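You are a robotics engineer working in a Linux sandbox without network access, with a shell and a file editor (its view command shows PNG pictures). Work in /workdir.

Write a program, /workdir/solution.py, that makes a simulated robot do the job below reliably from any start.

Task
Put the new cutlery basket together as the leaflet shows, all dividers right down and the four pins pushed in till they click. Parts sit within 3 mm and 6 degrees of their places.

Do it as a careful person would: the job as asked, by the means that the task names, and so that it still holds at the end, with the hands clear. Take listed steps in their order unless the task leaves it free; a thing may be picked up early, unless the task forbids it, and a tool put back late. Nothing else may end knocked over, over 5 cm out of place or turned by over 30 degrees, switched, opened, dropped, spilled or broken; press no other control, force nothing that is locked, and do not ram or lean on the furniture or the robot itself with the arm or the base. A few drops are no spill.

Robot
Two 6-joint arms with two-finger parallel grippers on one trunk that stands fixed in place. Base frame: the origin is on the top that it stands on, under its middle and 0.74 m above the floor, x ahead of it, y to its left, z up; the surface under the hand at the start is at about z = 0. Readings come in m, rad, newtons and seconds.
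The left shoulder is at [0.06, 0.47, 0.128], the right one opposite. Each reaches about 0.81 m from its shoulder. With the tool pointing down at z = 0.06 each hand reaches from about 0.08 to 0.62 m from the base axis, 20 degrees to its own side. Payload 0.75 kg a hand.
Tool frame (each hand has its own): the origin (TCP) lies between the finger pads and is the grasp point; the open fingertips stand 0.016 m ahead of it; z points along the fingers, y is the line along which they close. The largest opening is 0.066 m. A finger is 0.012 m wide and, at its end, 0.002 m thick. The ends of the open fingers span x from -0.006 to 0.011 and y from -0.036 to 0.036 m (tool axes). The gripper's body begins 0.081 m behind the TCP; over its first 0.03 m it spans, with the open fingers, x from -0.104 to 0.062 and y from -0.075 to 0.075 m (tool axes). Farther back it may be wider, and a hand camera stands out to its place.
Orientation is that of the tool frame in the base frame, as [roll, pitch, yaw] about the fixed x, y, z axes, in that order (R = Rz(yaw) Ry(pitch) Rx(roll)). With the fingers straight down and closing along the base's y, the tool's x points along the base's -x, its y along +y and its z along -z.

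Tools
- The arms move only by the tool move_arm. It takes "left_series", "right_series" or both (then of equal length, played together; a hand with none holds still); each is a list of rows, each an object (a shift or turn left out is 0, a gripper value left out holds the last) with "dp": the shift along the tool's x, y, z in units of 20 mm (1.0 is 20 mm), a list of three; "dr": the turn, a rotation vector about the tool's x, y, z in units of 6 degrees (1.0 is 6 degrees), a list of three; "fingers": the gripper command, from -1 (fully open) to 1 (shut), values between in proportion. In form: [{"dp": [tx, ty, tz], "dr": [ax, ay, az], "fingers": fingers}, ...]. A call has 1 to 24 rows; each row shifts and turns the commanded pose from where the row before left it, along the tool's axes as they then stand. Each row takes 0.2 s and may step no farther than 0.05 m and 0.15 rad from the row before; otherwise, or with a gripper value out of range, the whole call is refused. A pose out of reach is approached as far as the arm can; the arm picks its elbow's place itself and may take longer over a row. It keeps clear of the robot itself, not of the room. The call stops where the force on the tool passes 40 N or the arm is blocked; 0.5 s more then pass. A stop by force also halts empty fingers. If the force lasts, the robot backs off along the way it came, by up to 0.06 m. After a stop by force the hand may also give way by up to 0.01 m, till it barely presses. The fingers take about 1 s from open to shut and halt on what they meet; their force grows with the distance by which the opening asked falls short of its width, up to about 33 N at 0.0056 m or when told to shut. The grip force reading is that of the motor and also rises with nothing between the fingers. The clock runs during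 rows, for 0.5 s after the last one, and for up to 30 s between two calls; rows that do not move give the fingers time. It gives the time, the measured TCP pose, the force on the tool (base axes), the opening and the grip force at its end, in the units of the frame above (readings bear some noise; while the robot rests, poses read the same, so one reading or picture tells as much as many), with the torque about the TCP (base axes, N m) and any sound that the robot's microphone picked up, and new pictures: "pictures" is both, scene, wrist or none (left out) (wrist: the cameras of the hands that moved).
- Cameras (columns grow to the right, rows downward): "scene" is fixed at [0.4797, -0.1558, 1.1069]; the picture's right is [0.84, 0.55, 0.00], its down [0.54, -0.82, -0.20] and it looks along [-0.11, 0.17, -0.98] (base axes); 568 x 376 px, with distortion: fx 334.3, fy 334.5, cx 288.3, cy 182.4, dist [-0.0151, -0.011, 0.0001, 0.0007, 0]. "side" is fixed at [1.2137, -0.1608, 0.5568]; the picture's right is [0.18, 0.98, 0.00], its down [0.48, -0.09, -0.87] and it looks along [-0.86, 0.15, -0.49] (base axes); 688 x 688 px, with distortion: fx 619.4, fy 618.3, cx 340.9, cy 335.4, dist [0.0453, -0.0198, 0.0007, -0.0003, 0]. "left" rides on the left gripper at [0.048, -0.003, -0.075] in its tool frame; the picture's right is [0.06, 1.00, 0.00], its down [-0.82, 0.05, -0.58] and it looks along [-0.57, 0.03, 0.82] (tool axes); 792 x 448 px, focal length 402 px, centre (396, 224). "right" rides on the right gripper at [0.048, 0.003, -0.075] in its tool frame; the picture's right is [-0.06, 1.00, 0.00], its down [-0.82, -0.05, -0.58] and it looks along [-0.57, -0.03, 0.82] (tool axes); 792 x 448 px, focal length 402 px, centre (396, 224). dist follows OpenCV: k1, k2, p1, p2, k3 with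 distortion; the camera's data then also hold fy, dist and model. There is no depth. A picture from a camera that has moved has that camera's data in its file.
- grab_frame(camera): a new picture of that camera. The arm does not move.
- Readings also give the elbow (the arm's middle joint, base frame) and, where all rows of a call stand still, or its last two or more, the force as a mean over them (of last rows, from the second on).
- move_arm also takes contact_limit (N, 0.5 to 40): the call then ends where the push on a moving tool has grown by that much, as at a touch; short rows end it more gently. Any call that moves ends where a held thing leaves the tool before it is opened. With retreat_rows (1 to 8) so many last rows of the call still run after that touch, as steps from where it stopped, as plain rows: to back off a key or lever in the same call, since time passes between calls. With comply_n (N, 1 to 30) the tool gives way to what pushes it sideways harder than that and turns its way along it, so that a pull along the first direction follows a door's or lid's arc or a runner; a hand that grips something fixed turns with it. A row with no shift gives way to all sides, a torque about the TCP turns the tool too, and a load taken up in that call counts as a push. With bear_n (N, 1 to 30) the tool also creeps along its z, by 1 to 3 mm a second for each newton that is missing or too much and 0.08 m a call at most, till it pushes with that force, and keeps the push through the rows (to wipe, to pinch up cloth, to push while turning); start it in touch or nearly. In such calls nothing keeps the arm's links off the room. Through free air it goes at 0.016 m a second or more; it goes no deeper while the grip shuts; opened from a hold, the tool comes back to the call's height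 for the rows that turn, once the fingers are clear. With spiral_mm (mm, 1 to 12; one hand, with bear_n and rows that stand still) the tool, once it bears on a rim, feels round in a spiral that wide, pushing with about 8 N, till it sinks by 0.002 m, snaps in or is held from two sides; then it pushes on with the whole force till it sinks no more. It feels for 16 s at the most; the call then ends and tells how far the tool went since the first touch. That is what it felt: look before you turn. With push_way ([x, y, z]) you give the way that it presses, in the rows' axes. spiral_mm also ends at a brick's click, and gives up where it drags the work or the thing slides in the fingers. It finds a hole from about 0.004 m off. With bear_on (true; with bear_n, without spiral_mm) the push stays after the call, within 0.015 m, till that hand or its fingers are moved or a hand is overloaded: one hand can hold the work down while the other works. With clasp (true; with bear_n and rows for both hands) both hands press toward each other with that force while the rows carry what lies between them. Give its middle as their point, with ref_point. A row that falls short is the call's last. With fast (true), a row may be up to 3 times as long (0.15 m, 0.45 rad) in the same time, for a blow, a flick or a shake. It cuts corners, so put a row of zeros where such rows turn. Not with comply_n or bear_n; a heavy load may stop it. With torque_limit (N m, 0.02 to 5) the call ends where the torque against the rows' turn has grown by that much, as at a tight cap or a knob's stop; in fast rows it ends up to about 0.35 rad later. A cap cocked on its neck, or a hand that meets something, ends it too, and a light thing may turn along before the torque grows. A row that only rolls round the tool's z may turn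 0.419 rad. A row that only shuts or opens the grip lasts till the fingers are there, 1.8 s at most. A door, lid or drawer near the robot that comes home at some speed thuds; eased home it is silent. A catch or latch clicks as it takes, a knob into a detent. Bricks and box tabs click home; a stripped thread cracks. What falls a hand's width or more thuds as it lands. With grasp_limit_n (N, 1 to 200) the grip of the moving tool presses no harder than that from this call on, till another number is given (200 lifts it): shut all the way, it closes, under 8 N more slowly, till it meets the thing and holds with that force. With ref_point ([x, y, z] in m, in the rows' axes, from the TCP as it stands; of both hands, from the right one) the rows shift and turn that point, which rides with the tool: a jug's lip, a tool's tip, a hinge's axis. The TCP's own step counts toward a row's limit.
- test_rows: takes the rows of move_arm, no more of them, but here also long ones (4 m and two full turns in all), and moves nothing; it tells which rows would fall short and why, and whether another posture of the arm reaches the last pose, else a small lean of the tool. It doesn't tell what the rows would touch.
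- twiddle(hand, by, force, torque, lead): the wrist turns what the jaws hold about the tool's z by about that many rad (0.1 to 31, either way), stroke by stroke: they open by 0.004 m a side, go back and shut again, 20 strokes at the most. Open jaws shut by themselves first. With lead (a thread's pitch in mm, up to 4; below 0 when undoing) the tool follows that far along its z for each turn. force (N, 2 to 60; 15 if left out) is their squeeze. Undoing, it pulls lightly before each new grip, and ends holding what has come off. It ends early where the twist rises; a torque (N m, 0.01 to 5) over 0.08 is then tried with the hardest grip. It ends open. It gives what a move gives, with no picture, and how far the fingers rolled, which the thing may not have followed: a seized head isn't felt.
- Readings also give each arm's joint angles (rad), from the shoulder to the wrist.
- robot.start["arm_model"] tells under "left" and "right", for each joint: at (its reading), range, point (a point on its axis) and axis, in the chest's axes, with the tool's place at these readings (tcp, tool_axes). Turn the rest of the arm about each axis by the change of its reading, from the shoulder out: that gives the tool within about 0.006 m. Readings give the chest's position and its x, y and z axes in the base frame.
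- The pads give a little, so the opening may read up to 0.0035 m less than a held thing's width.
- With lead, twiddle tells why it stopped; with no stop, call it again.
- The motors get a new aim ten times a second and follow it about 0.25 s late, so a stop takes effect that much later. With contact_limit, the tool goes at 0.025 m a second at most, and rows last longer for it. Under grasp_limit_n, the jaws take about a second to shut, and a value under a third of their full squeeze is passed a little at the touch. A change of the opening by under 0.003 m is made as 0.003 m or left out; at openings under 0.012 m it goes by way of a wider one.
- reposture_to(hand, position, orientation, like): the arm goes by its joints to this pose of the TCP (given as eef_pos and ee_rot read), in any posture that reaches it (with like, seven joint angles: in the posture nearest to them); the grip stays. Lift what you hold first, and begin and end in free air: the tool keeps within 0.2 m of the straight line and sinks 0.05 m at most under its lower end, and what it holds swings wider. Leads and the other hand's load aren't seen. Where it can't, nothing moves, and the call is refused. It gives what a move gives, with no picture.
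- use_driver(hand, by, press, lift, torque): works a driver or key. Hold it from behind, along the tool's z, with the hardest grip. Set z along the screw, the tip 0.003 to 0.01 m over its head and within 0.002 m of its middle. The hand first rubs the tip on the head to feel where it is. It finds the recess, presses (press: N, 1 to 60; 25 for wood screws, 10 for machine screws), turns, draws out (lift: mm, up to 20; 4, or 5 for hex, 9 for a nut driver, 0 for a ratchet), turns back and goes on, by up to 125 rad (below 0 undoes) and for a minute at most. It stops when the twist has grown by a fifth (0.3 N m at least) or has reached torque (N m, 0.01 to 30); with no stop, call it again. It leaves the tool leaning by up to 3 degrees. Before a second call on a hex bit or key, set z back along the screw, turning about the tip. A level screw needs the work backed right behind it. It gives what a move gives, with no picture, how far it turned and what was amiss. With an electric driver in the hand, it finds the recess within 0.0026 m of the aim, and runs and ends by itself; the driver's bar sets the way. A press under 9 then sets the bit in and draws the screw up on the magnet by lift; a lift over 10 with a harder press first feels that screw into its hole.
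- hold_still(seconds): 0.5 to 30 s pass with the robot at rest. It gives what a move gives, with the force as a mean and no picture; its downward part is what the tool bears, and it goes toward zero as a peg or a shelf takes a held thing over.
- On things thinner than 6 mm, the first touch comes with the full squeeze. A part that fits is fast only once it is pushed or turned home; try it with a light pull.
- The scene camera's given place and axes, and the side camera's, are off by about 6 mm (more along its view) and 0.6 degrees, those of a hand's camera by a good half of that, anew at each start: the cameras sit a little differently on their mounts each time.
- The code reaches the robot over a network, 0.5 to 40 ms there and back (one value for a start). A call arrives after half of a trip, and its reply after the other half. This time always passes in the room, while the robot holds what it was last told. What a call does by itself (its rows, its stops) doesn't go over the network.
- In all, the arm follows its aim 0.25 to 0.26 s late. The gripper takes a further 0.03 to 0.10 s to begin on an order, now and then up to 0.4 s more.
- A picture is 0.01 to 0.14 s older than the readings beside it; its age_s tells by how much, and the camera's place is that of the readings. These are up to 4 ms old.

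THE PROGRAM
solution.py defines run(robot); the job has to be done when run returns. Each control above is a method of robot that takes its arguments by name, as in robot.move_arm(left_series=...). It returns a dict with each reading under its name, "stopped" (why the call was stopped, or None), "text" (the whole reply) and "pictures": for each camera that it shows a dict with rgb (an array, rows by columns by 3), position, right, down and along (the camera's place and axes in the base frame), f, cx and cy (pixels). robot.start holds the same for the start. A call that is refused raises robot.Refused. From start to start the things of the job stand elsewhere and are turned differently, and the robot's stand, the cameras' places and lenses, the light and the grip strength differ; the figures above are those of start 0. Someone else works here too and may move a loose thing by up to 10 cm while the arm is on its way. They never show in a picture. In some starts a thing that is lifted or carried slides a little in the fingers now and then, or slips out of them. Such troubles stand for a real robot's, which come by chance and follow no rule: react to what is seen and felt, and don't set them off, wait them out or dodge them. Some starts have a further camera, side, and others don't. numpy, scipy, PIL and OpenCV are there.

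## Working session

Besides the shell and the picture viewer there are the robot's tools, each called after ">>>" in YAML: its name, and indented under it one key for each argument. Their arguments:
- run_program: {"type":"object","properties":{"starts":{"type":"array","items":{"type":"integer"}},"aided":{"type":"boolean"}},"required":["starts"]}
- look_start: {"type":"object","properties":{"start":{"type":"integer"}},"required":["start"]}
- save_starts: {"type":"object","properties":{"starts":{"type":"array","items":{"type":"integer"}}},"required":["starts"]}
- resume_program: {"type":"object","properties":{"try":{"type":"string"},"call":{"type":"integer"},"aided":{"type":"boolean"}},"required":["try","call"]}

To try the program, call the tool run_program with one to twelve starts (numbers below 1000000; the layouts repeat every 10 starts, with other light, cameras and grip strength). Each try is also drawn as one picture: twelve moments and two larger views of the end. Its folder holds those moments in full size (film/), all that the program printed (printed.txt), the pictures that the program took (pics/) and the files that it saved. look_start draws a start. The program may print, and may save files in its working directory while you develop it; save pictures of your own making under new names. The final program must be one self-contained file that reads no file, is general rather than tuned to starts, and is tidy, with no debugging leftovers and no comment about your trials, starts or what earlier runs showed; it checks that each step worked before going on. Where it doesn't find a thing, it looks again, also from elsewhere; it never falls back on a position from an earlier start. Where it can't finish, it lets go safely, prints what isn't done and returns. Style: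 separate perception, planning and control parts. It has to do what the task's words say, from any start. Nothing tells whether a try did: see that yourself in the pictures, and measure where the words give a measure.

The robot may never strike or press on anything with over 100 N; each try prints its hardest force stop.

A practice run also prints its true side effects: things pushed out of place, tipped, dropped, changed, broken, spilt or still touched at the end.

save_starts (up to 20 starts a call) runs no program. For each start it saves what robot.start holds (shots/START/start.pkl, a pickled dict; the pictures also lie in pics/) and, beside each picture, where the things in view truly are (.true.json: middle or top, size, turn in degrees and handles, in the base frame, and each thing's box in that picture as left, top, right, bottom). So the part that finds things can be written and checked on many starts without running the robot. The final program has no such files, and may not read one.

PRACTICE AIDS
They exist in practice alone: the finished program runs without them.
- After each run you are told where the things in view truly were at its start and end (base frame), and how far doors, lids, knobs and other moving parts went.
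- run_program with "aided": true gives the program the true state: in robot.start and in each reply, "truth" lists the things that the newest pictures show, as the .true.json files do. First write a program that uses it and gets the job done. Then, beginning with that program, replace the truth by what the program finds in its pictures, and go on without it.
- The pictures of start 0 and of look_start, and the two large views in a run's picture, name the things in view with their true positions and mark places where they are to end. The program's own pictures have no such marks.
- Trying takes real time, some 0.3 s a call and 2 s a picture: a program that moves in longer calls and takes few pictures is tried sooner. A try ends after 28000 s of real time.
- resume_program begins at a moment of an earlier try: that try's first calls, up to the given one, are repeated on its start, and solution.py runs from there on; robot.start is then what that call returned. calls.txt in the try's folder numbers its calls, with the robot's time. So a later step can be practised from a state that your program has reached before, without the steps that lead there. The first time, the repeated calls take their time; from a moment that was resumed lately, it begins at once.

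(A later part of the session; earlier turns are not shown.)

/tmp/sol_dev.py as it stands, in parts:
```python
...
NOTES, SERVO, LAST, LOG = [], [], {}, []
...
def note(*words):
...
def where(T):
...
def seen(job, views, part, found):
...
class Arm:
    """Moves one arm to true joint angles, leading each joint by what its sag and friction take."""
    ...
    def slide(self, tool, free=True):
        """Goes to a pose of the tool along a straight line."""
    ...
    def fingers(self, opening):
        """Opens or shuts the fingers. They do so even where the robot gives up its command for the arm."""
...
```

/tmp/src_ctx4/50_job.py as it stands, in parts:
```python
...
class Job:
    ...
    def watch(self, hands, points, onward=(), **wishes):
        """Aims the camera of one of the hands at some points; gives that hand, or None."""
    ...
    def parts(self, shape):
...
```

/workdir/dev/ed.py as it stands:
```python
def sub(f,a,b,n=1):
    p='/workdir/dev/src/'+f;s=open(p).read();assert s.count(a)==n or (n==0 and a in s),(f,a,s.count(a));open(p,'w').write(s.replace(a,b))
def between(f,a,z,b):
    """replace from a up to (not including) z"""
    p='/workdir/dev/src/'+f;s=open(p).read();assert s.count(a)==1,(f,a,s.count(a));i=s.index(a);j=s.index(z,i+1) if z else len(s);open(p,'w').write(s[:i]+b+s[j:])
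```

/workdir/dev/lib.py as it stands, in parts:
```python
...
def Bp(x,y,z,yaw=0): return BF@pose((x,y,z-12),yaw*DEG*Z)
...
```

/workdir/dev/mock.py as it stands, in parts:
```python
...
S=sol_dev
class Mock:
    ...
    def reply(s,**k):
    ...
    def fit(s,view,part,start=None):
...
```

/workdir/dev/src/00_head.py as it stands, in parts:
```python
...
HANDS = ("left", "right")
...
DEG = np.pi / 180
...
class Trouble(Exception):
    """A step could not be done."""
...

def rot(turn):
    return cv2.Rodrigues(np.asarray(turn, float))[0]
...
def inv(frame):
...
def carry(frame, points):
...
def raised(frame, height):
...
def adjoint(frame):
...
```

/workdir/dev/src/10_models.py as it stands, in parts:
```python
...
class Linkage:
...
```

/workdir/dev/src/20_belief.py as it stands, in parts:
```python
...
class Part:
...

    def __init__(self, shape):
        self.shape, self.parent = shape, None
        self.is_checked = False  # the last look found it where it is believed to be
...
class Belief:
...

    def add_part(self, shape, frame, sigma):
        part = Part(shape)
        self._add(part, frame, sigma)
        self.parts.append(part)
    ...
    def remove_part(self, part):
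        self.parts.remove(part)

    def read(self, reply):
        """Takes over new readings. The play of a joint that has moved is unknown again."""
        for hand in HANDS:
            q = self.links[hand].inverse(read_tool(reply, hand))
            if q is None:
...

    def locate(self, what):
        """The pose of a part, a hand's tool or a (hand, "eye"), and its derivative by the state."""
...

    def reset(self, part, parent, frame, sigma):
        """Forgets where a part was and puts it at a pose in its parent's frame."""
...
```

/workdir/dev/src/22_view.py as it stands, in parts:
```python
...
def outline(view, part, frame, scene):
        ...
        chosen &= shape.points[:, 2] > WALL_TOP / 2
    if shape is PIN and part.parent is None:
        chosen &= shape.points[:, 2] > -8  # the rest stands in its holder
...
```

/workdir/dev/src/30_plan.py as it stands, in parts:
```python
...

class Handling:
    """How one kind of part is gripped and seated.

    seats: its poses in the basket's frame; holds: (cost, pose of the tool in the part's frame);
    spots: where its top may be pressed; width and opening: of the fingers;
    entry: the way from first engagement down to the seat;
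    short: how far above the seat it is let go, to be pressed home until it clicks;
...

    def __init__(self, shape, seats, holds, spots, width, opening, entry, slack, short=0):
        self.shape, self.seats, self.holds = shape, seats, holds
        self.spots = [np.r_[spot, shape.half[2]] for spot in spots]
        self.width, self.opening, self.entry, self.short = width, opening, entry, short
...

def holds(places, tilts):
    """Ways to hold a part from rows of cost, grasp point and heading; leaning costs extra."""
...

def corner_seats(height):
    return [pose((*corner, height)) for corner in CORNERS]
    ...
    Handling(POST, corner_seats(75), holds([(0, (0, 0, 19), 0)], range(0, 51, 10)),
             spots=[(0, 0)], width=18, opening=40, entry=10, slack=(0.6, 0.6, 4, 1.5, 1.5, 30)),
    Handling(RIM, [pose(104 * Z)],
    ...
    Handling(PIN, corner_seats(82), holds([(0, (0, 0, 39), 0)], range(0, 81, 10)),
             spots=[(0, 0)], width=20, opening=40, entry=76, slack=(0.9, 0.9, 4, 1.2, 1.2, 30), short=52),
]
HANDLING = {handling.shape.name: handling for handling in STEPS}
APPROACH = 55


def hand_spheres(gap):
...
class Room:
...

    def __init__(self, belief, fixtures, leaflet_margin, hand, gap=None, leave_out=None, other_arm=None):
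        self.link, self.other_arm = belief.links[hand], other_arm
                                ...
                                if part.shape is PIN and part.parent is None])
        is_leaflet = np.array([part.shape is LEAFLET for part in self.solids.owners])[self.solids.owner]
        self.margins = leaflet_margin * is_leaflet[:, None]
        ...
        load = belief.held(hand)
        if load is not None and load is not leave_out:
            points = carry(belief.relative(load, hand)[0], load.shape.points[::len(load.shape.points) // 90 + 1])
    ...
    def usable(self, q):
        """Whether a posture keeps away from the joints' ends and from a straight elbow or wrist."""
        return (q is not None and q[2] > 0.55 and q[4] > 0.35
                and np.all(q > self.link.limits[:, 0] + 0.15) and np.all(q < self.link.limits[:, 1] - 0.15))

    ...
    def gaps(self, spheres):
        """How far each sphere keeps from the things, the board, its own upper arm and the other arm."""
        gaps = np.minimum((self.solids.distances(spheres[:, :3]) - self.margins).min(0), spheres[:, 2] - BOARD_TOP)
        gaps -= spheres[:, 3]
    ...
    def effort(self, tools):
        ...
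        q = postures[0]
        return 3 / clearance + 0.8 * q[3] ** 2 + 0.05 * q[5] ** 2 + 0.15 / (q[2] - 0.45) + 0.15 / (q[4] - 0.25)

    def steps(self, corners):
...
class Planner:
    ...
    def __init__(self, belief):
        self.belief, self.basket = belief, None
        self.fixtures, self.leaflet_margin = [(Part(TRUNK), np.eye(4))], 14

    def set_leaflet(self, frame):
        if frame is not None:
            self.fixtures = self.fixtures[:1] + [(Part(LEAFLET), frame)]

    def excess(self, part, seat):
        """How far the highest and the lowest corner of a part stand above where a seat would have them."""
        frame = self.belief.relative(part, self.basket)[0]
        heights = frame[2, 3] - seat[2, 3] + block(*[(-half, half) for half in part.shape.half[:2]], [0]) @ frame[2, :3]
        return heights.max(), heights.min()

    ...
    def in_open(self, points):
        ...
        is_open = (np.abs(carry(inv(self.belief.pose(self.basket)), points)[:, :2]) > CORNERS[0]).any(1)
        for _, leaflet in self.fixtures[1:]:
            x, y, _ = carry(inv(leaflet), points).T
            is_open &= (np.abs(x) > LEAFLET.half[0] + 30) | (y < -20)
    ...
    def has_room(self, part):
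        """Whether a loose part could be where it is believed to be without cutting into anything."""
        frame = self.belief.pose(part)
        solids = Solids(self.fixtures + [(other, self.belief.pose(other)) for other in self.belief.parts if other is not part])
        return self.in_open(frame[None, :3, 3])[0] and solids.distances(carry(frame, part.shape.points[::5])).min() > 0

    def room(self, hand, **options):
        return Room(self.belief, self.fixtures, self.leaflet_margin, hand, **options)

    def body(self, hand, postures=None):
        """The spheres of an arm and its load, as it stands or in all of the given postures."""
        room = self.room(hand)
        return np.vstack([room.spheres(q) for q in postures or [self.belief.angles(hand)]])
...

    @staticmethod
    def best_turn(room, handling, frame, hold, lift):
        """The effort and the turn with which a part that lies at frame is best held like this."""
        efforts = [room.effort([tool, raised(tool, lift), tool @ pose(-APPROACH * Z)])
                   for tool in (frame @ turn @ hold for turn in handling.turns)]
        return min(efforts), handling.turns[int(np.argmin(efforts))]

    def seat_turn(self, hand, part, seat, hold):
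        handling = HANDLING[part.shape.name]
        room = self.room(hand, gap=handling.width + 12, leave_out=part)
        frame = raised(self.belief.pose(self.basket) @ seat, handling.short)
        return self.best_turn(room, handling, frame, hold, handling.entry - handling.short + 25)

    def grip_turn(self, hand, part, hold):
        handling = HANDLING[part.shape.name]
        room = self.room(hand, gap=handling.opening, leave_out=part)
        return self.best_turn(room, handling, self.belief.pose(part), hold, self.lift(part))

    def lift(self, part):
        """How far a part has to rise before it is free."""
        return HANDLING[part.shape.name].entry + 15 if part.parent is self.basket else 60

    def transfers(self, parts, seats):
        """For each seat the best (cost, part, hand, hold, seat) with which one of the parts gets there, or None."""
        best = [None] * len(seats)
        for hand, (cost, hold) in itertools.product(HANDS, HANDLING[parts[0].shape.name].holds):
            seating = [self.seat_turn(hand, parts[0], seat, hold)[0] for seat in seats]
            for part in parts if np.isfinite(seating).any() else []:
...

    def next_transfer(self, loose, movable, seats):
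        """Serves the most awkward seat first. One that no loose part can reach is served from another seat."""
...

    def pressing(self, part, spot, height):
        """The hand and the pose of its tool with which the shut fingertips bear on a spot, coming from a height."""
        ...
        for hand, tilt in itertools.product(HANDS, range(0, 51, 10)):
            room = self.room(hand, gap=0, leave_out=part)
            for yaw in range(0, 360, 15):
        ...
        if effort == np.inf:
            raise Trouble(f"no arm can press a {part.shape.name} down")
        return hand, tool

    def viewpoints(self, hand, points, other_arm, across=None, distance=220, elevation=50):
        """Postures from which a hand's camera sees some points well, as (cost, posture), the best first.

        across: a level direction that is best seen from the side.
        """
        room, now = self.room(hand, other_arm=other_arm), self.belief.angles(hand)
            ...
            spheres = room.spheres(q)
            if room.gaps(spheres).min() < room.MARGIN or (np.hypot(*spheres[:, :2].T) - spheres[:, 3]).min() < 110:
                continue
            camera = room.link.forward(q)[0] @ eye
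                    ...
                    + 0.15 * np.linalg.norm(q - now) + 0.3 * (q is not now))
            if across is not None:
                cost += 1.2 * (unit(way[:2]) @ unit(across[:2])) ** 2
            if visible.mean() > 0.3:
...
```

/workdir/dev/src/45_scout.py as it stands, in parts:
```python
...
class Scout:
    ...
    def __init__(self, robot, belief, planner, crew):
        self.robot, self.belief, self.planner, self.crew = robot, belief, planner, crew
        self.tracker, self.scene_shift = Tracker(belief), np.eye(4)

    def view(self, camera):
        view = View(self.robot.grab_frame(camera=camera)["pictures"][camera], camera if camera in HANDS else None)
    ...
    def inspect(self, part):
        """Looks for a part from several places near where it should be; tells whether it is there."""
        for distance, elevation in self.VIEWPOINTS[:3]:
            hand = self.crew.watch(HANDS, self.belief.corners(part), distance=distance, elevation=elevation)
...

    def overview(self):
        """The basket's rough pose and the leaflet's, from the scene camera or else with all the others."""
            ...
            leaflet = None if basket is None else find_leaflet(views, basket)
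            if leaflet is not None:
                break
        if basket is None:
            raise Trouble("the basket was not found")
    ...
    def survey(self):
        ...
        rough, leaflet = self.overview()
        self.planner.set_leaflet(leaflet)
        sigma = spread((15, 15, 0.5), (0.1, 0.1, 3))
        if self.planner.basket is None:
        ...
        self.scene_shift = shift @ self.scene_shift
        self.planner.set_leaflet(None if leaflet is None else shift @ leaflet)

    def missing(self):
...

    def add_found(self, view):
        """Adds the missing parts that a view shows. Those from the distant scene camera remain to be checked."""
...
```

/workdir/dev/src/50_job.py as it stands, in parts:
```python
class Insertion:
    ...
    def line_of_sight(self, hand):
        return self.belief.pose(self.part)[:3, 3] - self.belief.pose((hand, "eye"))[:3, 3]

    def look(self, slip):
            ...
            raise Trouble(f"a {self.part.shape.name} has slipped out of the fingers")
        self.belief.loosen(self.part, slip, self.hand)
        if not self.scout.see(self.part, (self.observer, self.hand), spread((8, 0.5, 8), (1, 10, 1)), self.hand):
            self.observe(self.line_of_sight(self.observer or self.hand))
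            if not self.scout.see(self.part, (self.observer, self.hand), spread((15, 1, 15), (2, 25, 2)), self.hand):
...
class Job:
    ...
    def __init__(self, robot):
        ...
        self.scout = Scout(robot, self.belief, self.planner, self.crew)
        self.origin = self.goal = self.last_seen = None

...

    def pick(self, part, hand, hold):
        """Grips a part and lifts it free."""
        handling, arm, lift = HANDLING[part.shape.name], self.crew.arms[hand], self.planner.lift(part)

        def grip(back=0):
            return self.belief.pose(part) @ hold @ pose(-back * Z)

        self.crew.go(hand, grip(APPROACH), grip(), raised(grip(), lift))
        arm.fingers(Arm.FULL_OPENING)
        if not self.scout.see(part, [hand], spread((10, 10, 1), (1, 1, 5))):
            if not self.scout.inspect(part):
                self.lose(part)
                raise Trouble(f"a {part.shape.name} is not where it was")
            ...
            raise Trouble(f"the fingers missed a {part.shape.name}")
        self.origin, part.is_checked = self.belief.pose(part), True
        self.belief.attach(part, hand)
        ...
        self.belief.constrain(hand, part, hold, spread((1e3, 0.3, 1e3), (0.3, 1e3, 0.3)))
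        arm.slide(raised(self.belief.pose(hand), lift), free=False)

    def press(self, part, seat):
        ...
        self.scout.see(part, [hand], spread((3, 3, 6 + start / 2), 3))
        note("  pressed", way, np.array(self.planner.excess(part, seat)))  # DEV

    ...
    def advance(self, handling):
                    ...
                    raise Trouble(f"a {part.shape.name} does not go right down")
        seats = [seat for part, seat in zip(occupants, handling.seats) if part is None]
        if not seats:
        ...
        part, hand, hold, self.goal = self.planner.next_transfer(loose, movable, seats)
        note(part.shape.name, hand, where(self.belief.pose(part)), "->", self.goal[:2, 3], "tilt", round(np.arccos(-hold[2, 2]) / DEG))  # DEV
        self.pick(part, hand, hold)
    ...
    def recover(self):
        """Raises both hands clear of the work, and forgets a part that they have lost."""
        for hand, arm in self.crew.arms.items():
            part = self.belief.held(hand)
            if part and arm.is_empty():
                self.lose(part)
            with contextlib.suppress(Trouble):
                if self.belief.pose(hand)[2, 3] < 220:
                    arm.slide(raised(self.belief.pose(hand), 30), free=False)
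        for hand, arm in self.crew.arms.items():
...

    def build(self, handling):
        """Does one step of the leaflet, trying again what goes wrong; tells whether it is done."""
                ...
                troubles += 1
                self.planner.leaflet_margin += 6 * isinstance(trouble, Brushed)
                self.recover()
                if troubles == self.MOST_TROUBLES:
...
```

```bash
cd /workdir/dev && cat > /tmp/e1.py <<'EOF'
import sys; sys.path.insert(0,'/workdir/dev')
from ed import *
f='30_plan.py'
sub(f,'''    seats: its poses in the basket's frame; holds: (cost, pose of the tool in the part's frame);
    spots:''','''    seats: its poses in the basket's frame; holds: (cost, pose of the tool in the part's frame);
    waist: the point on its axis by which it is picked up if it has fallen over;
    spots:''')
sub(f,'''entry, slack, short=0):
        self.shape, self.seats, self.holds = shape, seats, holds
''','''entry, slack, short=0, waist=None):
        self.shape, self.seats, self.holds = shape, seats, holds
        self.low_holds = [] if waist is None else [
            (cost, hold @ pose(-11.5 * Z)) for cost, hold in grips([(0, waist * Z, 0)], range(50, 91, 10))]
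''')
between(f,'def holds(places, tilts):','def corner_seats','')
sub(f,'class Handling:','''def grips(places, tilts):
    """Ways to hold a part from rows of cost, grasp point and heading; leaning costs extra."""
    return [(cost + (tilt / 35) ** 2, pose(point, leaning(yaw * DEG, tilt * DEG)))
            for cost, point, yaw in places for tilt in tilts]


class Handling:''')
sub(f,'holds([','grips([',0)
sub(f,'grips([(0, (x, 0, 19), 0) for x in (-26, 26)], range(-10, 51, 10))','grips([(abs(x) // 50, (x, 0, 19), 0) for x in (-76, -26, 26, 76)], range(-10, 41, 5))')
sub(f,'slack=(0.6, 0.6, 4, 1.5, 1.5, 30))','slack=(0.6, 0.6, 4, 1.5, 1.5, 30), waist=15)')
sub(f,'short=52)','short=52, waist=38)')
sub(f,'APPROACH = 55\n','APPROACH = 55\nEND_FOR_END = pose(turn=np.pi * X)\n')
between(f,'    def __init__(self, belief, fixtures, leaflet_margin','        is_leaflet','''    def __init__(self, belief, fixtures, leaflet_margin, hand, gap=None, leave_out=(), other_arm=None):
        self.link, self.other_arm = belief.links[hand], other_arm
        self.solids = Solids(fixtures + [(part, belief.pose(part)) for part in belief.parts
                                         if part.parent != hand and part not in leave_out])
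        self.floor = min([BOARD_TOP] + [carry(belief.pose(part), part.shape.points)[:, 2].min()
                                        for part in leave_out if not belief.is_upright(part)])
''')
sub(f,'load is not None and load is not leave_out','load is not None and load not in leave_out')
between(f,'        """Whether a posture keeps away','                and np.all(q >','''        """Whether a posture keeps away from the joints' ends, a straight elbow or wrist, and the waist's axis."""
        return (q is not None and q[2] > 0.55 and q[4] > 0.35 and self.link.extension(q) > 80
''')
sub(f,'spheres[:, 2] - BOARD_TOP)','spheres[:, 2] - self.floor)')
sub(f,'''        return 3 / clearance + 0.8 * q[3] ** 2 + 0.05 * q[5] ** 2 + 0.15 / (q[2] - 0.45) + 0.15 / (q[4] - 0.25)
''','''        return (3 / clearance + 0.8 * q[3] ** 2 + 0.05 * q[5] ** 2
                + 0.15 / (q[2] - 0.45) + 0.15 / (q[4] - 0.25) + 20 / (self.link.extension(q) - 60))
''')
between(f,'''        self.belief, self.basket = belief, None''','    def excess','''        self.belief, self.basket = belief, None
        self.leaflet, self.leaflet_margin, self.empty_holders = None, 14, []

    def fixtures(self):
        return [(Part(TRUNK), np.eye(4))] + ([] if self.leaflet is None else [(Part(LEAFLET), self.leaflet)])

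    def holders(self, parts):
        """The pegs and blocks in which some parts stand."""
        return [(Part(HOLDERS[part.shape]), self.belief.pose(part)) for part in parts
                if part.shape in HOLDERS and part.parent is None and self.belief.is_upright(part)]

''')
sub(f,'''        for _, leaflet in self.fixtures[1:]:
            x, y, _ = carry(inv(leaflet), points).T''','''        if self.leaflet is not None:
            x, y, _ = carry(inv(self.leaflet), points).T''')
between(f,'        frame = self.belief.pose(part)\n        solids','    def body','''        frame = self.belief.pose(part)
        others = [(other, self.belief.pose(other)) for other in self.belief.parts if other is not part]
        gap = Solids(self.fixtures() + others).distances(carry(frame, part.shape.points[::5])).min()
        return self.in_open(frame[None, :3, 3])[0] and gap > (0 if self.belief.is_upright(part) else -3)

    def room(self, hand, **options):
        fixtures = self.fixtures() + self.empty_holders + self.holders(self.belief.parts)
        return Room(self.belief, fixtures, self.leaflet_margin, hand, **options)

''')
between(f,'    @staticmethod\n    def best_turn','    def lift','''    @staticmethod
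    def best_turn(room, turns, frame, hold, lift):
        """The effort and the turn with which a part that lies at frame is best held like this."""
        efforts = [room.effort([tool, raised(tool, lift), tool @ pose(-APPROACH * Z)])
                   for tool in (frame @ turn @ hold for turn in turns)]
        return min(efforts), turns[int(np.argmin(efforts))]

    def seat_turn(self, hand, part, seat, hold):
        handling = HANDLING[part.shape.name]
        room = self.room(hand, gap=handling.width + 12, leave_out=[part, self.occupant(handling, seat) or part])
        frame = raised(self.belief.pose(self.basket) @ seat, handling.short)
        return self.best_turn(room, handling.turns, frame, hold, handling.entry - handling.short + 25)

    def grip_turn(self, hand, part, hold):
        handling = HANDLING[part.shape.name]
        turns = handling.turns
        if part.shape is POST and not self.belief.is_upright(part):
            turns = turns + [END_FOR_END @ turn for turn in turns]
        room = self.room(hand, gap=handling.opening, leave_out=[part])
        return self.best_turn(room, turns, self.belief.pose(part), hold, self.lift(part))

''')
sub(f,'''        best = [None] * len(seats)
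        for hand, (cost, hold) in itertools.product(HANDS, HANDLING[parts[0].shape.name].holds):
''','''        handling, best = HANDLING[parts[0].shape.name], [None] * len(seats)
        holds = handling.holds if self.belief.is_upright(parts[0]) else handling.low_holds
        for hand, (cost, hold) in itertools.product(HANDS, holds):
''')
between(f,'    def next_transfer','    def pressing','''    def next_transfer(self, handling, loose):
        """The part, hand, hold and seat that come next: a fallen part, else whatever serves the most awkward seat.

        A seat that no loose part can reach is served from another seat that one can reach.
        """
        fallen = [part for part in loose if not self.belief.is_upright(part)]
        loose, free = fallen or loose, [seat for seat in handling.seats if not self.occupant(handling, seat)]
        options = self.transfers(loose, free)
        beyond = [seat for seat, transfer in zip(free, options) if transfer is None]
        if beyond and not handling.short and not (fallen and any(options)):
            movable = [part for seat in handling.seats
                       if (part := self.occupant(handling, seat)) and self.transfers(loose, [seat])[0]]
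            if movable and any(relays := self.transfers(movable, beyond)):
                options = relays
        if not any(options):
            raise Cramped(f"no arm can bring a {handling.shape.name} to its place")
        return (min if fallen else max)(filter(None, options), key=lambda transfer: transfer[0])[1:]

''')
sub(f,'gap=0, leave_out=part)','gap=0, leave_out=[part])')
sub(f,'raise Trouble(f"no arm can press','raise Cramped(f"no arm can press')
sub(f,'across=None, distance=220, elevation=50):','across=None, unlike=(), distance=220, elevation=50):')
sub(f,'''that is best seen from the side.
''','''that is best seen from the side; unlike: places to look from no more.
''')
sub(f,'''            if room.gaps(spheres).min() < room.MARGIN or (np.hypot(*spheres[:, :2].T) - spheres[:, 3]).min() < 110:
''','''            from_trunk = (np.hypot(*spheres[:, :2].T) - spheres[:, 3]).min()
            if room.link.extension(q) < 150 or from_trunk < 110 or room.gaps(spheres).min() < room.MARGIN:
''')
sub(f,'''            if across is not None:
''','''            cost += sum(2.5 * ramp(unit(way) @ unit(middle - place), 0.6, 1) for place in unlike)
            if across is not None:
''')
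sub('00_head.py','''def rot(turn)''','''class Cramped(Trouble):
    """No arm has room for a step."""


def rot(turn)''')

f='20_belief.py'
sub(f,'''    def reset(self, part''','''    def relabel(self, part, turn):
        """Turns a part's frame by one of its symmetries."""
        slot, slope = self.slots[part], adjoint(inv(turn))
        self.values[part] = self.values[part] @ turn
        self.cov[slot] = slope @ self.cov[slot]
        self.cov[:, slot] = self.cov[:, slot] @ slope.T

    def reset(self, part''')
sub(f,'''    def add_part(self, shape, frame, sigma):
        part = Part(shape)
''','''    def add_part(self, shape, frame, sigma, parent=None):
        part = Part(shape, parent)
''')
sub(f,'''    def __init__(self, shape):
        self.shape, self.parent = shape, None''','''    def __init__(self, shape, parent=None):
        self.shape, self.parent = shape, parent''')
sub(f,'''    def locate(self, what):''','''    def eye(self, hand):
        return self.pose((hand, "eye"))[:3, 3]

    def locate(self, what):''')

f='45_scout.py'
sub(f,'''        self.tracker, self.scene_shift = Tracker(belief), np.eye(4)
''','''        self.tracker, self.scene_shift = Tracker(belief), np.eye(4)
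        self.lost, self.last_seen, self.failures = set(), None, 0
''')
between(f,'''        for distance, elevation in self.VIEWPOINTS[:3]:''','    def overview','''        tried = []
        for distance, elevation in self.VIEWPOINTS:
            hand = self.crew.watch(HANDS, self.belief.corners(part), unlike=tried, distance=distance, elevation=elevation)
            if hand:
                if self.see(part, [hand], spread(12, 6)):
                    return True
                tried.append(self.belief.eye(hand))
        return False

    def lose(self, part):
        """Forgets a part, to be sought from where it was last."""
        self.lost.add(part.shape)
        self.last_seen = self.belief.pose(part)[:3, 3]
        self.belief.remove_part(part)

''')
sub(f,'''        self.planner.set_leaflet(leaflet)
''','''        if leaflet is not None:
            self.planner.leaflet = leaflet
''')
sub(f,'''        self.planner.set_leaflet(None if leaflet is None else shift @ leaflet)
''','''        if leaflet is not None:
            self.planner.leaflet = shift @ leaflet
''')
between(f,'    def add_found',None,'''    def free_seats(self, shape):
        """Where a lost part may have dropped into the basket, in the basket's frame."""
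        handling = HANDLING[shape.name]
        return [raised(seat, 0.9 * handling.short) for seat in handling.seats
                if shape in self.lost and not self.planner.occupant(handling, seat)]

    def guesses(self, shape, view, middle):
        """Rows of pose, sigma and parent for a missing part: in a seat, standing, or fallen over near a point."""
        basket = self.planner.basket
        if view.hand:
            for seat in self.free_seats(shape):
                yield seat, spread((1, 1, 5), 1.5), basket
        for frame in find_standing(shape, view, self.belief.pose(basket)[:3, 3], self.RANGE, 6):
            yield frame, spread((8, 8, 6 if shape is POST else 0.5), (0.3, 0.3, 2)), None
        if view.hand and shape.is_round and shape in self.lost:
            for frame in find_lying(shape, view, middle):
                yield frame, spread(6, (10, 8, 1)), None

    def add_found(self, view, middle=None):
        """Adds the missing parts that a view shows. Distant and fallen ones remain to be checked."""
        for shape in self.missing():
            for part in self.belief.of_shape(shape):
                if part.is_checked:
                    view.hide(carry(inv(view.frame), self.belief.corners(part, margin=3 if view.hand else 12)))
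            for guess in self.guesses(shape, view, middle):
                part = self.belief.add_part(shape, *guess)
                state, is_likely = self.belief.save(), part.parent or self.planner.has_room(part)
                if is_likely and view.hand:
                    is_likely = (self.tracker.fit(view, part) or 0) > Tracker.SURE
                    is_likely = is_likely and (part.parent or self.planner.has_room(part))
                    part.is_checked = self.belief.is_upright(part)
                if not is_likely:
                    self.belief.restore(state)
                    self.belief.remove_part(part)
                else:  # DEV
                    note(" add", shape.name, where(self.belief.pose(part)), part.is_checked, bool(part.parent))  # DEV
                if shape not in self.missing():
                    break
            view.mask_arms(self.belief)

    def find(self):
        """Looks for the missing parts: where the scene camera suggests them, then ever farther from the last loss."""
        basket, tried = self.planner.basket, collections.defaultdict(list)
        self.add_found(self.view("scene"))
        near = self.belief.pose(basket)[:3, 3] if self.last_seen is None else self.last_seen
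        line = np.arange(-self.RANGE, self.RANGE + 1, 40)
        unseen = carry(self.belief.pose(basket), block(line, line[np.abs(line) < 280], [40]))
        unseen = np.vstack([unseen[self.planner.in_open(unseen)]]
                           + [carry(self.belief.pose(basket) @ seat, shape.half[2] * Z)
                              for shape in self.missing() for seat in self.free_seats(shape)])
        for _ in range(30):
            part = next((part for part in self.belief.parts if not part.is_checked and part is not basket), None)
            if part is not None:
                points = self.belief.corners(part)
            elif self.missing() and len(unseen):
                unseen = unseen[np.argsort(np.linalg.norm(unseen - near, axis=1))]
                close = np.linalg.norm(unseen - unseen[0], axis=1) < 70
                points, unseen = unseen[close], unseen[~close]
            else:
                break
            distance, elevation = self.VIEWPOINTS[(len(tried[part]) + self.failures) % len(self.VIEWPOINTS)]
            hand = self.crew.watch(HANDS, points, unlike=tried[part], distance=distance, elevation=elevation)
            if hand:
                view = self.view(hand)
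                self.tracker.track([view], basket)
                seen(self, [view], part or basket, LAST["found"])  # DEV
                self.add_found(view, points.mean(0))
                local = carry(inv(view.frame), unseen)
                unseen = unseen[~view.shows(local) | (local[:, 2] > 350)]
                for other in self.belief.parts:
                    if not self.belief.is_upright(other) and not tried[other]:
                        tried[other].append(self.belief.eye(hand))
            if part is not None and not part.is_checked:
                tried[part].append(self.belief.eye(hand or HANDS[0]))
                if len(tried[part]) == 3:
                    self.belief.remove_part(part)
        self.failures += bool(self.missing())
''')

f='50_job.py'
sub(f,'self.belief.pose((hand, "eye"))[:3, 3]','self.belief.eye(hand)')
sub(f,'''        self.belief.loosen(self.part, slip, self.hand)
''','''        self.belief.loosen(self.part, slip, self.hand)
        self.belief.square(self.part)
''')
between(f,'        self.origin = self.goal = self.last_seen','    def pick','''        self.origin = self.goal = None

''')
sub(f,'self.lose(part)','self.scout.lose(part)',0)
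sub(f,'''self.planner.lift(part)

        def grip''','''self.planner.lift(part)
        if hold[2, 3] < 0:
            self.belief.relabel(part, END_FOR_END)
            hold = END_FOR_END @ hold

        def grip''')
sub(f,'''        if not self.scout.see(part, [hand], spread((10, 10, 1), (1, 1, 5))):''','''        moved = spread((10, 10, 1), (1, 1, 5)) if self.belief.is_upright(part) else spread((1, 10, 10), (10, 1, 1))
        if not self.scout.see(part, [hand], moved):''')
between(f,'        self.origin, part.is_checked','        arm.slide(raised(self.belief.pose(hand), lift)','''        self.origin, part.is_checked, part.hold = self.belief.pose(part), True, hold
        self.planner.empty_holders += self.planner.holders([part])
        self.belief.attach(part, hand)
        self.belief.loosen(part, spread((0.7, 2, 0.7), (2, 1, 2)), hand)
        self.belief.square(part)
''')
sub(f,'''        note("  pressed"''','''        part.is_checked |= part.has_clicked
        note("  pressed"''')
between(f,'        seats = [seat for part, seat in zip(occupants','        note(part.shape.name, hand','''        if all(occupants):
            return False
        if len(parts) < len(handling.seats):
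            self.scout.find()
        seated = [self.planner.occupant(handling, seat) for seat in handling.seats]
        loose = [part for part in self.belief.of_shape(handling.shape) if part not in seated]
        if seated != occupants:
            return True
        if not loose:
            raise Trouble(f"a {handling.shape.name} was not found")
        part, hand, hold, self.goal = self.planner.next_transfer(handling, loose)
''')
between(f,'''        for hand, arm in self.crew.arms.items():
            with contextlib.suppress(Trouble):
                self.crew.rest''','    def build','''        for hand, arm in self.crew.arms.items():
            with contextlib.suppress(Trouble):
                if not self.belief.held(hand):
                    self.crew.rest(hand)
                    arm.fingers(Arm.FULL_OPENING)

''')
sub(f,'''                self.planner.leaflet_margin += 6 * isinstance(trouble, Brushed)
''','''                change = {Brushed: 6, Cramped: -5}.get(type(trouble), 0)
                self.planner.leaflet_margin = max(self.planner.leaflet_margin + change, 0)
''')
EOF
python3 /tmp/e1.py && python3 build.py && cat mock.py && grep -n "fixtures\|set_leaflet" *.py | head
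```

```text
"""kinematic mock to exercise the job's logic: python3 mock.py START [fault...]"""
import os;os.environ['REPLAY']='1';os.environ.setdefault('LOUD','')
from lib import *
S=sol_dev
class Mock:
    class Refused(Exception): pass
    def __init__(s,n,faults):
        s.start=pickle.load(open(f'/workdir/shots/{n}/start.pkl','rb'));s.f=faults;s.n=0
        s.links={h:Linkage(s.start,h) for h in HANDS};s.cmd={h:read_tool(s.start,h) for h in HANDS};s.T=dict(s.cmd);s.gap={h:66. for h in HANDS}
        b=Belief(s.start);known(b);s.things=[[p.shape,b.pose(p),None] for p in b.parts]+[[BASKET,BF,None]];s.heard=None;s.picks=0
    def pose(s,t): return t[1] if t[2] is None else s.T[t[2]]@t[1]
    def reply(s,**k):
        r=dict(stopped=None,text='',pictures={},heard=s.heard);s.heard=None
        for h in HANDS: r.update({h+'_eef_pos':s.T[h][:3,3]/1e3,h+'_ee_rot':Rotation.from_matrix(s.T[h][:3,:3]).as_euler('xyz'),h+'_finger_gap':s.gap[h]/1e3,h+'_force':[0,0,0]})
        r.update(k);return r
    def settle(s,h):
        L=s.links[h];q=L.inverse(s.cmd[h]);q0=L.inverse(s.T[h]);q=q+Arm.SAG*L.weight_torques(q);band=np.array([4,12,8,3.5,4.5,4.5])*1e-3
        s.T[h]=L.forward(np.clip(q0,q-band,q+band))[0]
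        if s.gap[h]==0:
            tip=carry(s.T[h],16*Z)
            for t in s.things:
                if t[0] is PIN and np.hypot(*(t[1][:2,3]-tip[:2]))<12 and t[1][2,3]>94 and tip[2]<t[1][2,3]+44:
                    t[1][2,3]=max(94,tip[2]-44)
                    if t[1][2,3]==94: s.heard='snap'
    def reposture_to(s,hand,position,orientation,like):
        s.cmd[hand]=pose(1e3*np.array(position),Rotation.from_euler('xyz',orientation).as_matrix());s.settle(hand);return s.reply()
    def move_arm(s,**k):
        (h,rows),=[(n[:-7],r) for n,r in k.items()];s.n+=1
        assert 1<=len(rows)<=24
        if s.n in s.f.get('stop',()): s.cmd[h]=s.T[h];return s.reply(stopped='force')
        for r in rows:
            if 'fingers' in r:
                g=(1-r['fingers'])*33;s.gap[h]=g
                for t in s.things[:-1]:
                    if g>0 and t[2]==h:
                        t[1],t[2]=s.pose(t),None
                        if t[0] is PIN and t[1][2,3]>141: t[1][2,3]=140
                        if t[0] is not PIN: t[1][2,3]=max(t[1][2,3],{RIM:116,POST:87}.get(t[0],42)) if abs(t[1][2,3]-{RIM:116,POST:87}.get(t[0],42))<4 else t[1][2,3]
                    elif g==0 and Solids([(Part(t[0]),s.pose(t))]).distances(s.T[h][None,:3,3]).min()<3:
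                        t[1],t[2]=inv(s.T[h])@s.pose(t),h;s.gap[h]=HANDLING[t[0].name].width-1;s.picks+=1;s.was=s.pose(t);s.since=s.n
            else:
                assert np.linalg.norm(r['dp'])<=2.5 and np.linalg.norm(r.get('dr',[0]))*6*DEG<=.15
                s.cmd[h]=s.cmd[h]@pose(20*np.array(r['dp']),6*DEG*np.array(r.get('dr',[0,0,0])));s.settle(h)
        for t in s.things:
            if t[2]==h and s.picks in s.f.get('slip',()) and s.n==s.since+2: t[1],t[2]=raised(s.was,0)@pose((0,0,0)),None;s.gap[h]=0.;s.picks+=100
        if s.picks>100: s.picks-=100;s.f['slip']=[k for k in s.f['slip'] if k!=s.picks]
        if s.n in s.f.get('move',()): s.things[7][1]=pose((0,-70,0))@s.things[7][1] if False else Bp(215,-170,37)
        return s.reply()
    def grab_frame(s,camera): return s.reply(pictures={camera:s.start['pictures'][camera]})
def patch(M):
    def match(b,part):
        c=[(np.linalg.norm(M.pose(t)[:3,3]-b.pose(part)[:3,3]),k) for k,t in enumerate(M.things) if t[0] is part.shape];d,k=min(c)
        if d>25: return None
        T=M.pose(M.things[k]);return min((T@pose(turn=a*DEG*Z) for a in (range(0,360,2) if part.shape.is_round else (0,180))),key=lambda U:np.linalg.norm((U-b.pose(part))[:3,:3]))
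    def fit(s,view,part,start=None):
        b=s.belief
        if not view.shows(carry(b.relative(part,(view.hand,'eye'))[0],part.shape.points[::3])).sum()>4: return None
        T=match(b,part)
        if T is None: return .1
        b.constrain(part,(view.hand,'eye'),inv(M.T[view.hand]@b.mount[view.hand])@T,spread(.3,.2));return .9
    S.Tracker.fit=fit
    def lock(s,view,basket):
        b=s.belief;b.constrain(basket,None,match(b,basket),spread(.1,.01));basket.is_checked=True;return True
    S.Tracker.lock_on=lock
    S.find_standing=lambda shape,view,*a:[M.pose(t).copy() for t in M.things if t[0] is shape and t[2] is None and (view.hand or shape is not POST)]
if __name__=='__main__':
    F={a.split('=')[0]:[int(x) for x in a.split('=')[1].split(',')] for a in sys.argv[2:] if '=' in a}
    M=Mock(int(sys.argv[1]),F);patch(M);job=dev_run(M)
    os.makedirs('/workdir/runs/999_mock',exist_ok=True);open('/workdir/runs/999_mock/notes.txt','w').write('\n'.join(S.NOTES));print(S.NOTES[-1][-900:],M.n)
t3.py:8:    P=Planner(b);P.basket=b.add_part(BASKET,BF,[.1]*3+[.001]*3);known(b);P.fixtures.append((Part(LEAFLET),F))
```

```bash
cd /workdir/dev && cat > /tmp/e2.py <<'EOF'
import sys; sys.path.insert(0,'/workdir/dev')
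from ed import *
sub('20_belief.py','''        self.parts.remove(part)
''','''        self.parts.remove(part)
        del self.values[part]
        kept = np.delete(np.arange(len(self.cov)), self.slots.pop(part))
        self.cov = self.cov[np.ix_(kept, kept)]
        self.slots = {key: slice(6 * k, 6 * k + 6) for k, key in enumerate(self.slots)}
''')
sub('22_view.py','if shape is PIN and part.parent is None:','if shape is PIN and part.parent is None and (view.frame @ frame)[2, 2] > 0.8:')
s=open('/workdir/dev/mock.py').read()
s=s.replace("""s.gap[h]=0.;s.picks+=100
""","""s.gap[h]=0.;s.picks+=100
            if t[2]==h and s.picks in s.f.get('drop',()) and s.n==s.since+2:
                s.f['drop']=[k for k in s.f['drop'] if k!=s.picks];s.gap[h]=0.
                t[1],t[2]=Bp(*s.f.get('at',(200,-150))[:2],12)@pose(turn=s.f.get('yaw',[0])[0]*DEG*Z)@(pose(9*Z,90*DEG*Y) if t[0] is POST else pose(7.2*Z,85*DEG*Y)),None
""")
s=s.replace("return min((T@pose(turn=a*DEG*Z) for a in","return min((T@F@pose(turn=a*DEG*Z) for F in ([np.eye(4),END_FOR_END] if part.shape is POST else [np.eye(4)]) for a in")
s=s.replace("        if d>25: return None\n","        if d>25 or abs(M.pose(M.things[k])[:3,2]@b.pose(part)[:3,2])<.8: return None\n")
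s=s.replace("t[2] is None and (view.hand or shape is not POST)]","t[2] is None and t[1][2,2]>.8 and (view.hand or shape is not POST)]\n    S.find_lying=lambda shape,view,c:[M.pose(t).copy() for t in M.things if t[0] is shape and t[2] is None and abs(t[1][2,2])<.5 and np.linalg.norm(t[1][:2,3]-c[:2])<200]")
s=s.replace("elif g==0 and Solids([(Part(t[0]),s.pose(t))]).distances(s.T[h][None,:3,3]).min()<3:","elif g==0 and Solids([(Part(t[0]),s.pose(t))]).distances(carry(s.T[h],[0*Z,10*Z])).min()<3:")
s=s.replace("                        t[1],t[2]=s.pose(t),None\n","                        t[1],t[2]=s.pose(t),None\n                        if t[1][2,2]<-.8: t[1]=t[1]@END_FOR_END\n")
open('/workdir/dev/mock.py','w').write(s)
EOF
python3 /tmp/e2.py && python3 build.py && time LOUD= python3 mock.py 0 slip=4 drop=9 yaw=40 && python3 sum.py 999
```

```text
Trouble: a long divider has slipped out of the fingers.
Trouble: a post has slipped out of the fingers.
Trouble: a post was not found.
Trouble: a post was not found.
Trouble: a post was not found.
Trouble: a post was not found.
Trouble: a post was not found.
Trouble: a post was not found.
Trouble: a post was not found.
Not in place: 1 x post, 1 x rim, 4 x pin.
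926   move right 44 (-307,293,358|-21) 570
== ir/runs/999_mock
23 lo r -190,-30>0,0 t10 .. e-7.3. S[ 0.13 -0.02 -0. -0. -0. -0.01]
51 lo l -0,0>0,-51 t10 .. e-11.3. S[-0.02 -0.08 -0.01 -0.02 0.01 0.01]
82 lo r -232,-30>0,0 t10 .. e-7.3. S[ 0.16 0. -0. -0. -0. -0.02]
112 lo r -274,-30>0,51 t10 
    121 TROUBLE a long divider has slipped out of the fingers 
   
131 lo r -274,-30>0,51 t10 .. e-7.4. S[ 0.11 0.01 -0. -0. -0. -0.01]
159 sh r -316,-30>66,0 t10 .. e-10.2. S[-0.07 -0.08 -0.01 -0.01 0.01 0. ]
187 sh r -358,-30>0,0 t15 .. e-10.6. S[-0.03 -0.07 -0.01 -0. 0. 0. ]
213 sh r -400,-30>-66,0 t10 .. e-10.7. S[-0.01 -0.11 -0.01 -0.02 0. -0.01]
239 po r 260,17>-135,105 t30 
    250 TROUBLE a post has slipped out of the fingers 
   
311 po r 336,18>-135,105 t40 .. e-7.3. S[ 0. 0.21 -0.01 -0. -0.01 -0.03]
402 po l 260,-78>-135,-105 t50 .. e-7.2. S[ 0.05 0.03 -0.01 -0. -0. 0. ]
480 po l 336,-77>135,105 t0 .. e-7.3. S[ 0.01 -0. -0.01 -0. -0. 0. ]
    555 TROUBLE a post was not found 
   
    609 TROUBLE a post was not found 
   
    676 TROUBLE a post was not found 
   
    741 TROUBLE a post was not found 
   
    797 TROUBLE a post was not found 
   
    853 TROUBLE a post was not found 
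   
    920 TROUBLE a post was not found 
   
real	2m21.650s
user	2m18.746s
sys	0m0.547s
```

```bash
cd /workdir/dev && sed -n '/^250 TROUBLE/,/^311/p' ../runs/999_mock/notes.txt | head -40 | cut -c1-160; grep -n "drop" mock.py | cut -c1-200
```

```text
250 TROUBLE a post has slipped out of the fingers 
251   move left 21 (271,-133,358|23)
252   move left 16 (358,-372,358|-21)
254   move right 25 (-176,216,358|-18)
256   move right 10 (-307,293,358|-21)
258 CHECKPOINT 258 27s
259   watch right 0.7
259   move right 14 (-141,200,272|-12)
261    see r ba [0.9] lo9 lo9 sh9 sh9 sh9 ri9 pi9 pi9 pi9 lo9
261   watch right 0.6
261   move right 4 (-177,114,257|-12)
263    see r ba [0.9] lo9 lo9 sh9 sh9 sh9 ri9 pi9 pi9 lo9
263   watch right 0.8
263   move right 9 (-107,237,274|-3)
265    see r ba [0.9] lo9 lo9 sh9 sh9 sh9 ri9 pi9 pi9 pi9 pi9 lo9
265   watch right 0.7
265   move right 8 (-4,229,257|-7)
267    see r ba [0.9] lo9 lo9 sh9 sh9 sh9 ri9 pi9 pi9 po9 po9 po9 lo9
267   watch right 0.8
267   move right 17 (-165,-10,257|-12)
269    see r ba [0.9] lo9 sh9 sh9 sh9 pi9 pi9 pi9 pi9
269   watch right 0.9
269   move right 18 (-279,271,274|-5)
271    see r ba [0.9] lo9 sh9 lo9
271   watch left 0.8
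271   move left 24 (58,-206,258|18)
274    see l ba [0.9] lo9 lo9 sh9 sh9 sh9 pi9 pi9 pi9 lo9
274   watch left 0.7
274   move left 19 (239,41,258|15)
276    see l ba [0.9] lo9 lo9 sh9 sh9 sh9 ri9 lo9
276   watch right 1.1
276   move right 18 (-248,-46,225|-30)
278    see r ba [] pi9
278   watch right 0.7
278   move right 18 (-381,212,257|-17)
280    see r ba [] 
280   watch left 0.6
280   move left 7 (251,-72,258|16)
282    see l ba [0.9] lo9 lo9 sh9 sh9 sh9 ri9 pi9 pi9 pi9 pi9 lo9
282   watch right 1.0
47:            if t[2]==h and s.picks in s.f.get('drop',()) and s.n==s.since+2:
48:                s.f['drop']=[k for k in s.f['drop'] if k!=s.picks];s.gap[h]=0.
```

```bash
cd /workdir/dev && python3 - <<'EOF'
s=open('/workdir/dev/mock.py').read()
s=s.replace("        if s.picks>100:","        if s.gap[h]==0 and s.n==getattr(s,'since',-9)+2: s.cmd[h]=s.T[h];s.picks%=100;s.f['slip']=[k for k in s.f.get('slip',()) if k!=s.picks];return s.reply(stopped='lost')\n        if s.picks>100:")
open('/workdir/dev/mock.py','w').write(s)
EOF
(LOUD= python3 mock.py 0 drop=8,14 yaw=40 at=260,-30 > /tmp/m1.txt; python3 sum.py 999 >> /tmp/m1.txt) ; cat /tmp/m1.txt
```

```text
Trouble: the right arm was stopped: lost.
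The basket is put together; all four pins clicked.
561   move right 22 (-307,293,358|-21) 374
== ir/runs/999_mock
23 lo r -190,-30>0,0 t10 .. e-7.3. S[ 0.13 -0.02 -0. -0. -0. -0.01]
51 lo l -0,0>0,-51 t10 .. e-11.3. S[-0.02 -0.08 -0.01 -0.02 0.01 0.01]
82 lo r -232,-30>0,0 t10 .. e-7.3. S[ 0.16 0. -0. -0. -0. -0.02]
112 lo r -274,-30>0,51 t10 .. e-7.4. S[ 0.13 0.02 -0. 0. -0. -0.01]
138 sh r -316,-30>66,0 t10 .. e-10.2. S[-0.06 -0.08 -0.01 -0.01 0.02 0.01]
166 sh r -358,-30>0,0 t15 .. e-10.6. S[-0.02 -0.07 -0.01 -0. 0. 0.01]
192 sh r -400,-30>-66,0 t10 .. e-10.7. S[-0. -0.06 -0.01 -0. 0. 0. ]
218 po r 260,17>-135,105 t30 
    227 TROUBLE the right arm was stopped: lost 
   
254 po l 260,-30>-135,-105 t50 .. e-7.2. S[ 0. 0.05 -0.01 0. 0. 0. ]
281 po r 336,18>-135,105 t40 .. e-7.3. S[ 0.01 0.21 -0.01 -0. -0.01 -0.03]
310 po l 260,-78>135,105 t0 .. e-7.3. S[ 0.01 -0. -0.01 -0. -0. 0. ]
334 po l 336,-77>135,-105 t0 .. e-7.4. S[ 0.03 -0.02 -0.01 -0. -0. 0. ]
358 ri l 298,-30>0,0 t10 .. e-12.9. S[-0.31 0.04 -6.9 0.12 1.16 -0.03]
385 pi l 90,-165>-135,105 t80 .. e-7.2. S[-0.03 -0.01 46. 0. 0. 0. ] Pr0 f2 [-0. -0.]
430 pi l 30,-165>-135,-105 t60 .. e-7.2. S[-0.02 -0.01 46. 0. 0. 0. ] Pr30 f2 [0. 0.]
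471 pi l -30,-165>135,105 t20 .. e-7.3. S[-0. 0.02 46. -0. 0. -0.01] Pr0 f2 [-0. -0.]
516 pi l -90,-165>135,-105 t30 .. e-7.4. S[ 0.01 0.2 46. -0.02 -0. -0.02] Pl0 f2 [ 0. -0.]
```

```bash
cd /workdir/dev
(LOUD= python3 mock.py 0 drop=13 yaw=200 at=60,-215 > /tmp/m1.txt; python3 sum.py 999 | tail -12 >> /tmp/m1.txt) ; cat /tmp/m1.txt
```

```text
The basket is put together; all four pins clicked.
522   move right 22 (-307,293,358|-21) 347
138 sh r -316,-30>66,0 t10 .. e-10.2. S[-0.06 -0.08 -0.01 -0.01 0.02 0.01]
166 sh r -358,-30>0,0 t15 .. e-10.6. S[-0.02 -0.07 -0.01 -0. 0. 0.01]
192 sh r -400,-30>-66,0 t10 .. e-10.7. S[-0. -0.06 -0.01 -0. 0. 0. ]
218 po r 260,17>-135,105 t30 .. e-7.3. S[ 0.03 0.2 -0.01 -0. -0. -0.03]
243 po r 336,18>-135,-105 t40 .. e-7.3. S[ 0.32 0.28 -0.01 -0.01 0.01 0.04]
271 po l 260,-78>135,105 t0 .. e-7.3. S[ 0.01 -0.03 -0.01 -0. -0.01 0. ]
295 po l 336,-77>135,-105 t0 .. e-7.4. S[ 0.02 -0.03 -0.01 -0. -0.01 -0. ]
319 ri l 298,-30>0,0 t10 .. e-12.9. S[-0.31 0.07 -6.89 0.12 1.16 -0.02]
346 pi l 90,-165>-135,105 t80 .. e-7.2. S[-0.04 -0.02 46. 0. 0. 0. ] Pr0 f2 [ 0. -0.]
391 pi l 30,-165>-135,-105 t60 .. e-7.2. S[-0.03 -0.02 46. -0. 0. 0. ] Pr30 f2 [0. 0.]
432 pi l -30,-165>135,105 t20 .. e-7.3. S[-0.01 0.02 46. -0. 0. -0.01] Pr0 f2 [ 0. -0.]
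477 pi l -90,-165>135,-105 t30 .. e-7.4. S[ 0.01 0.19 46. -0.02 -0. -0.02] Pl0 f2 [ 0. -0.]
```

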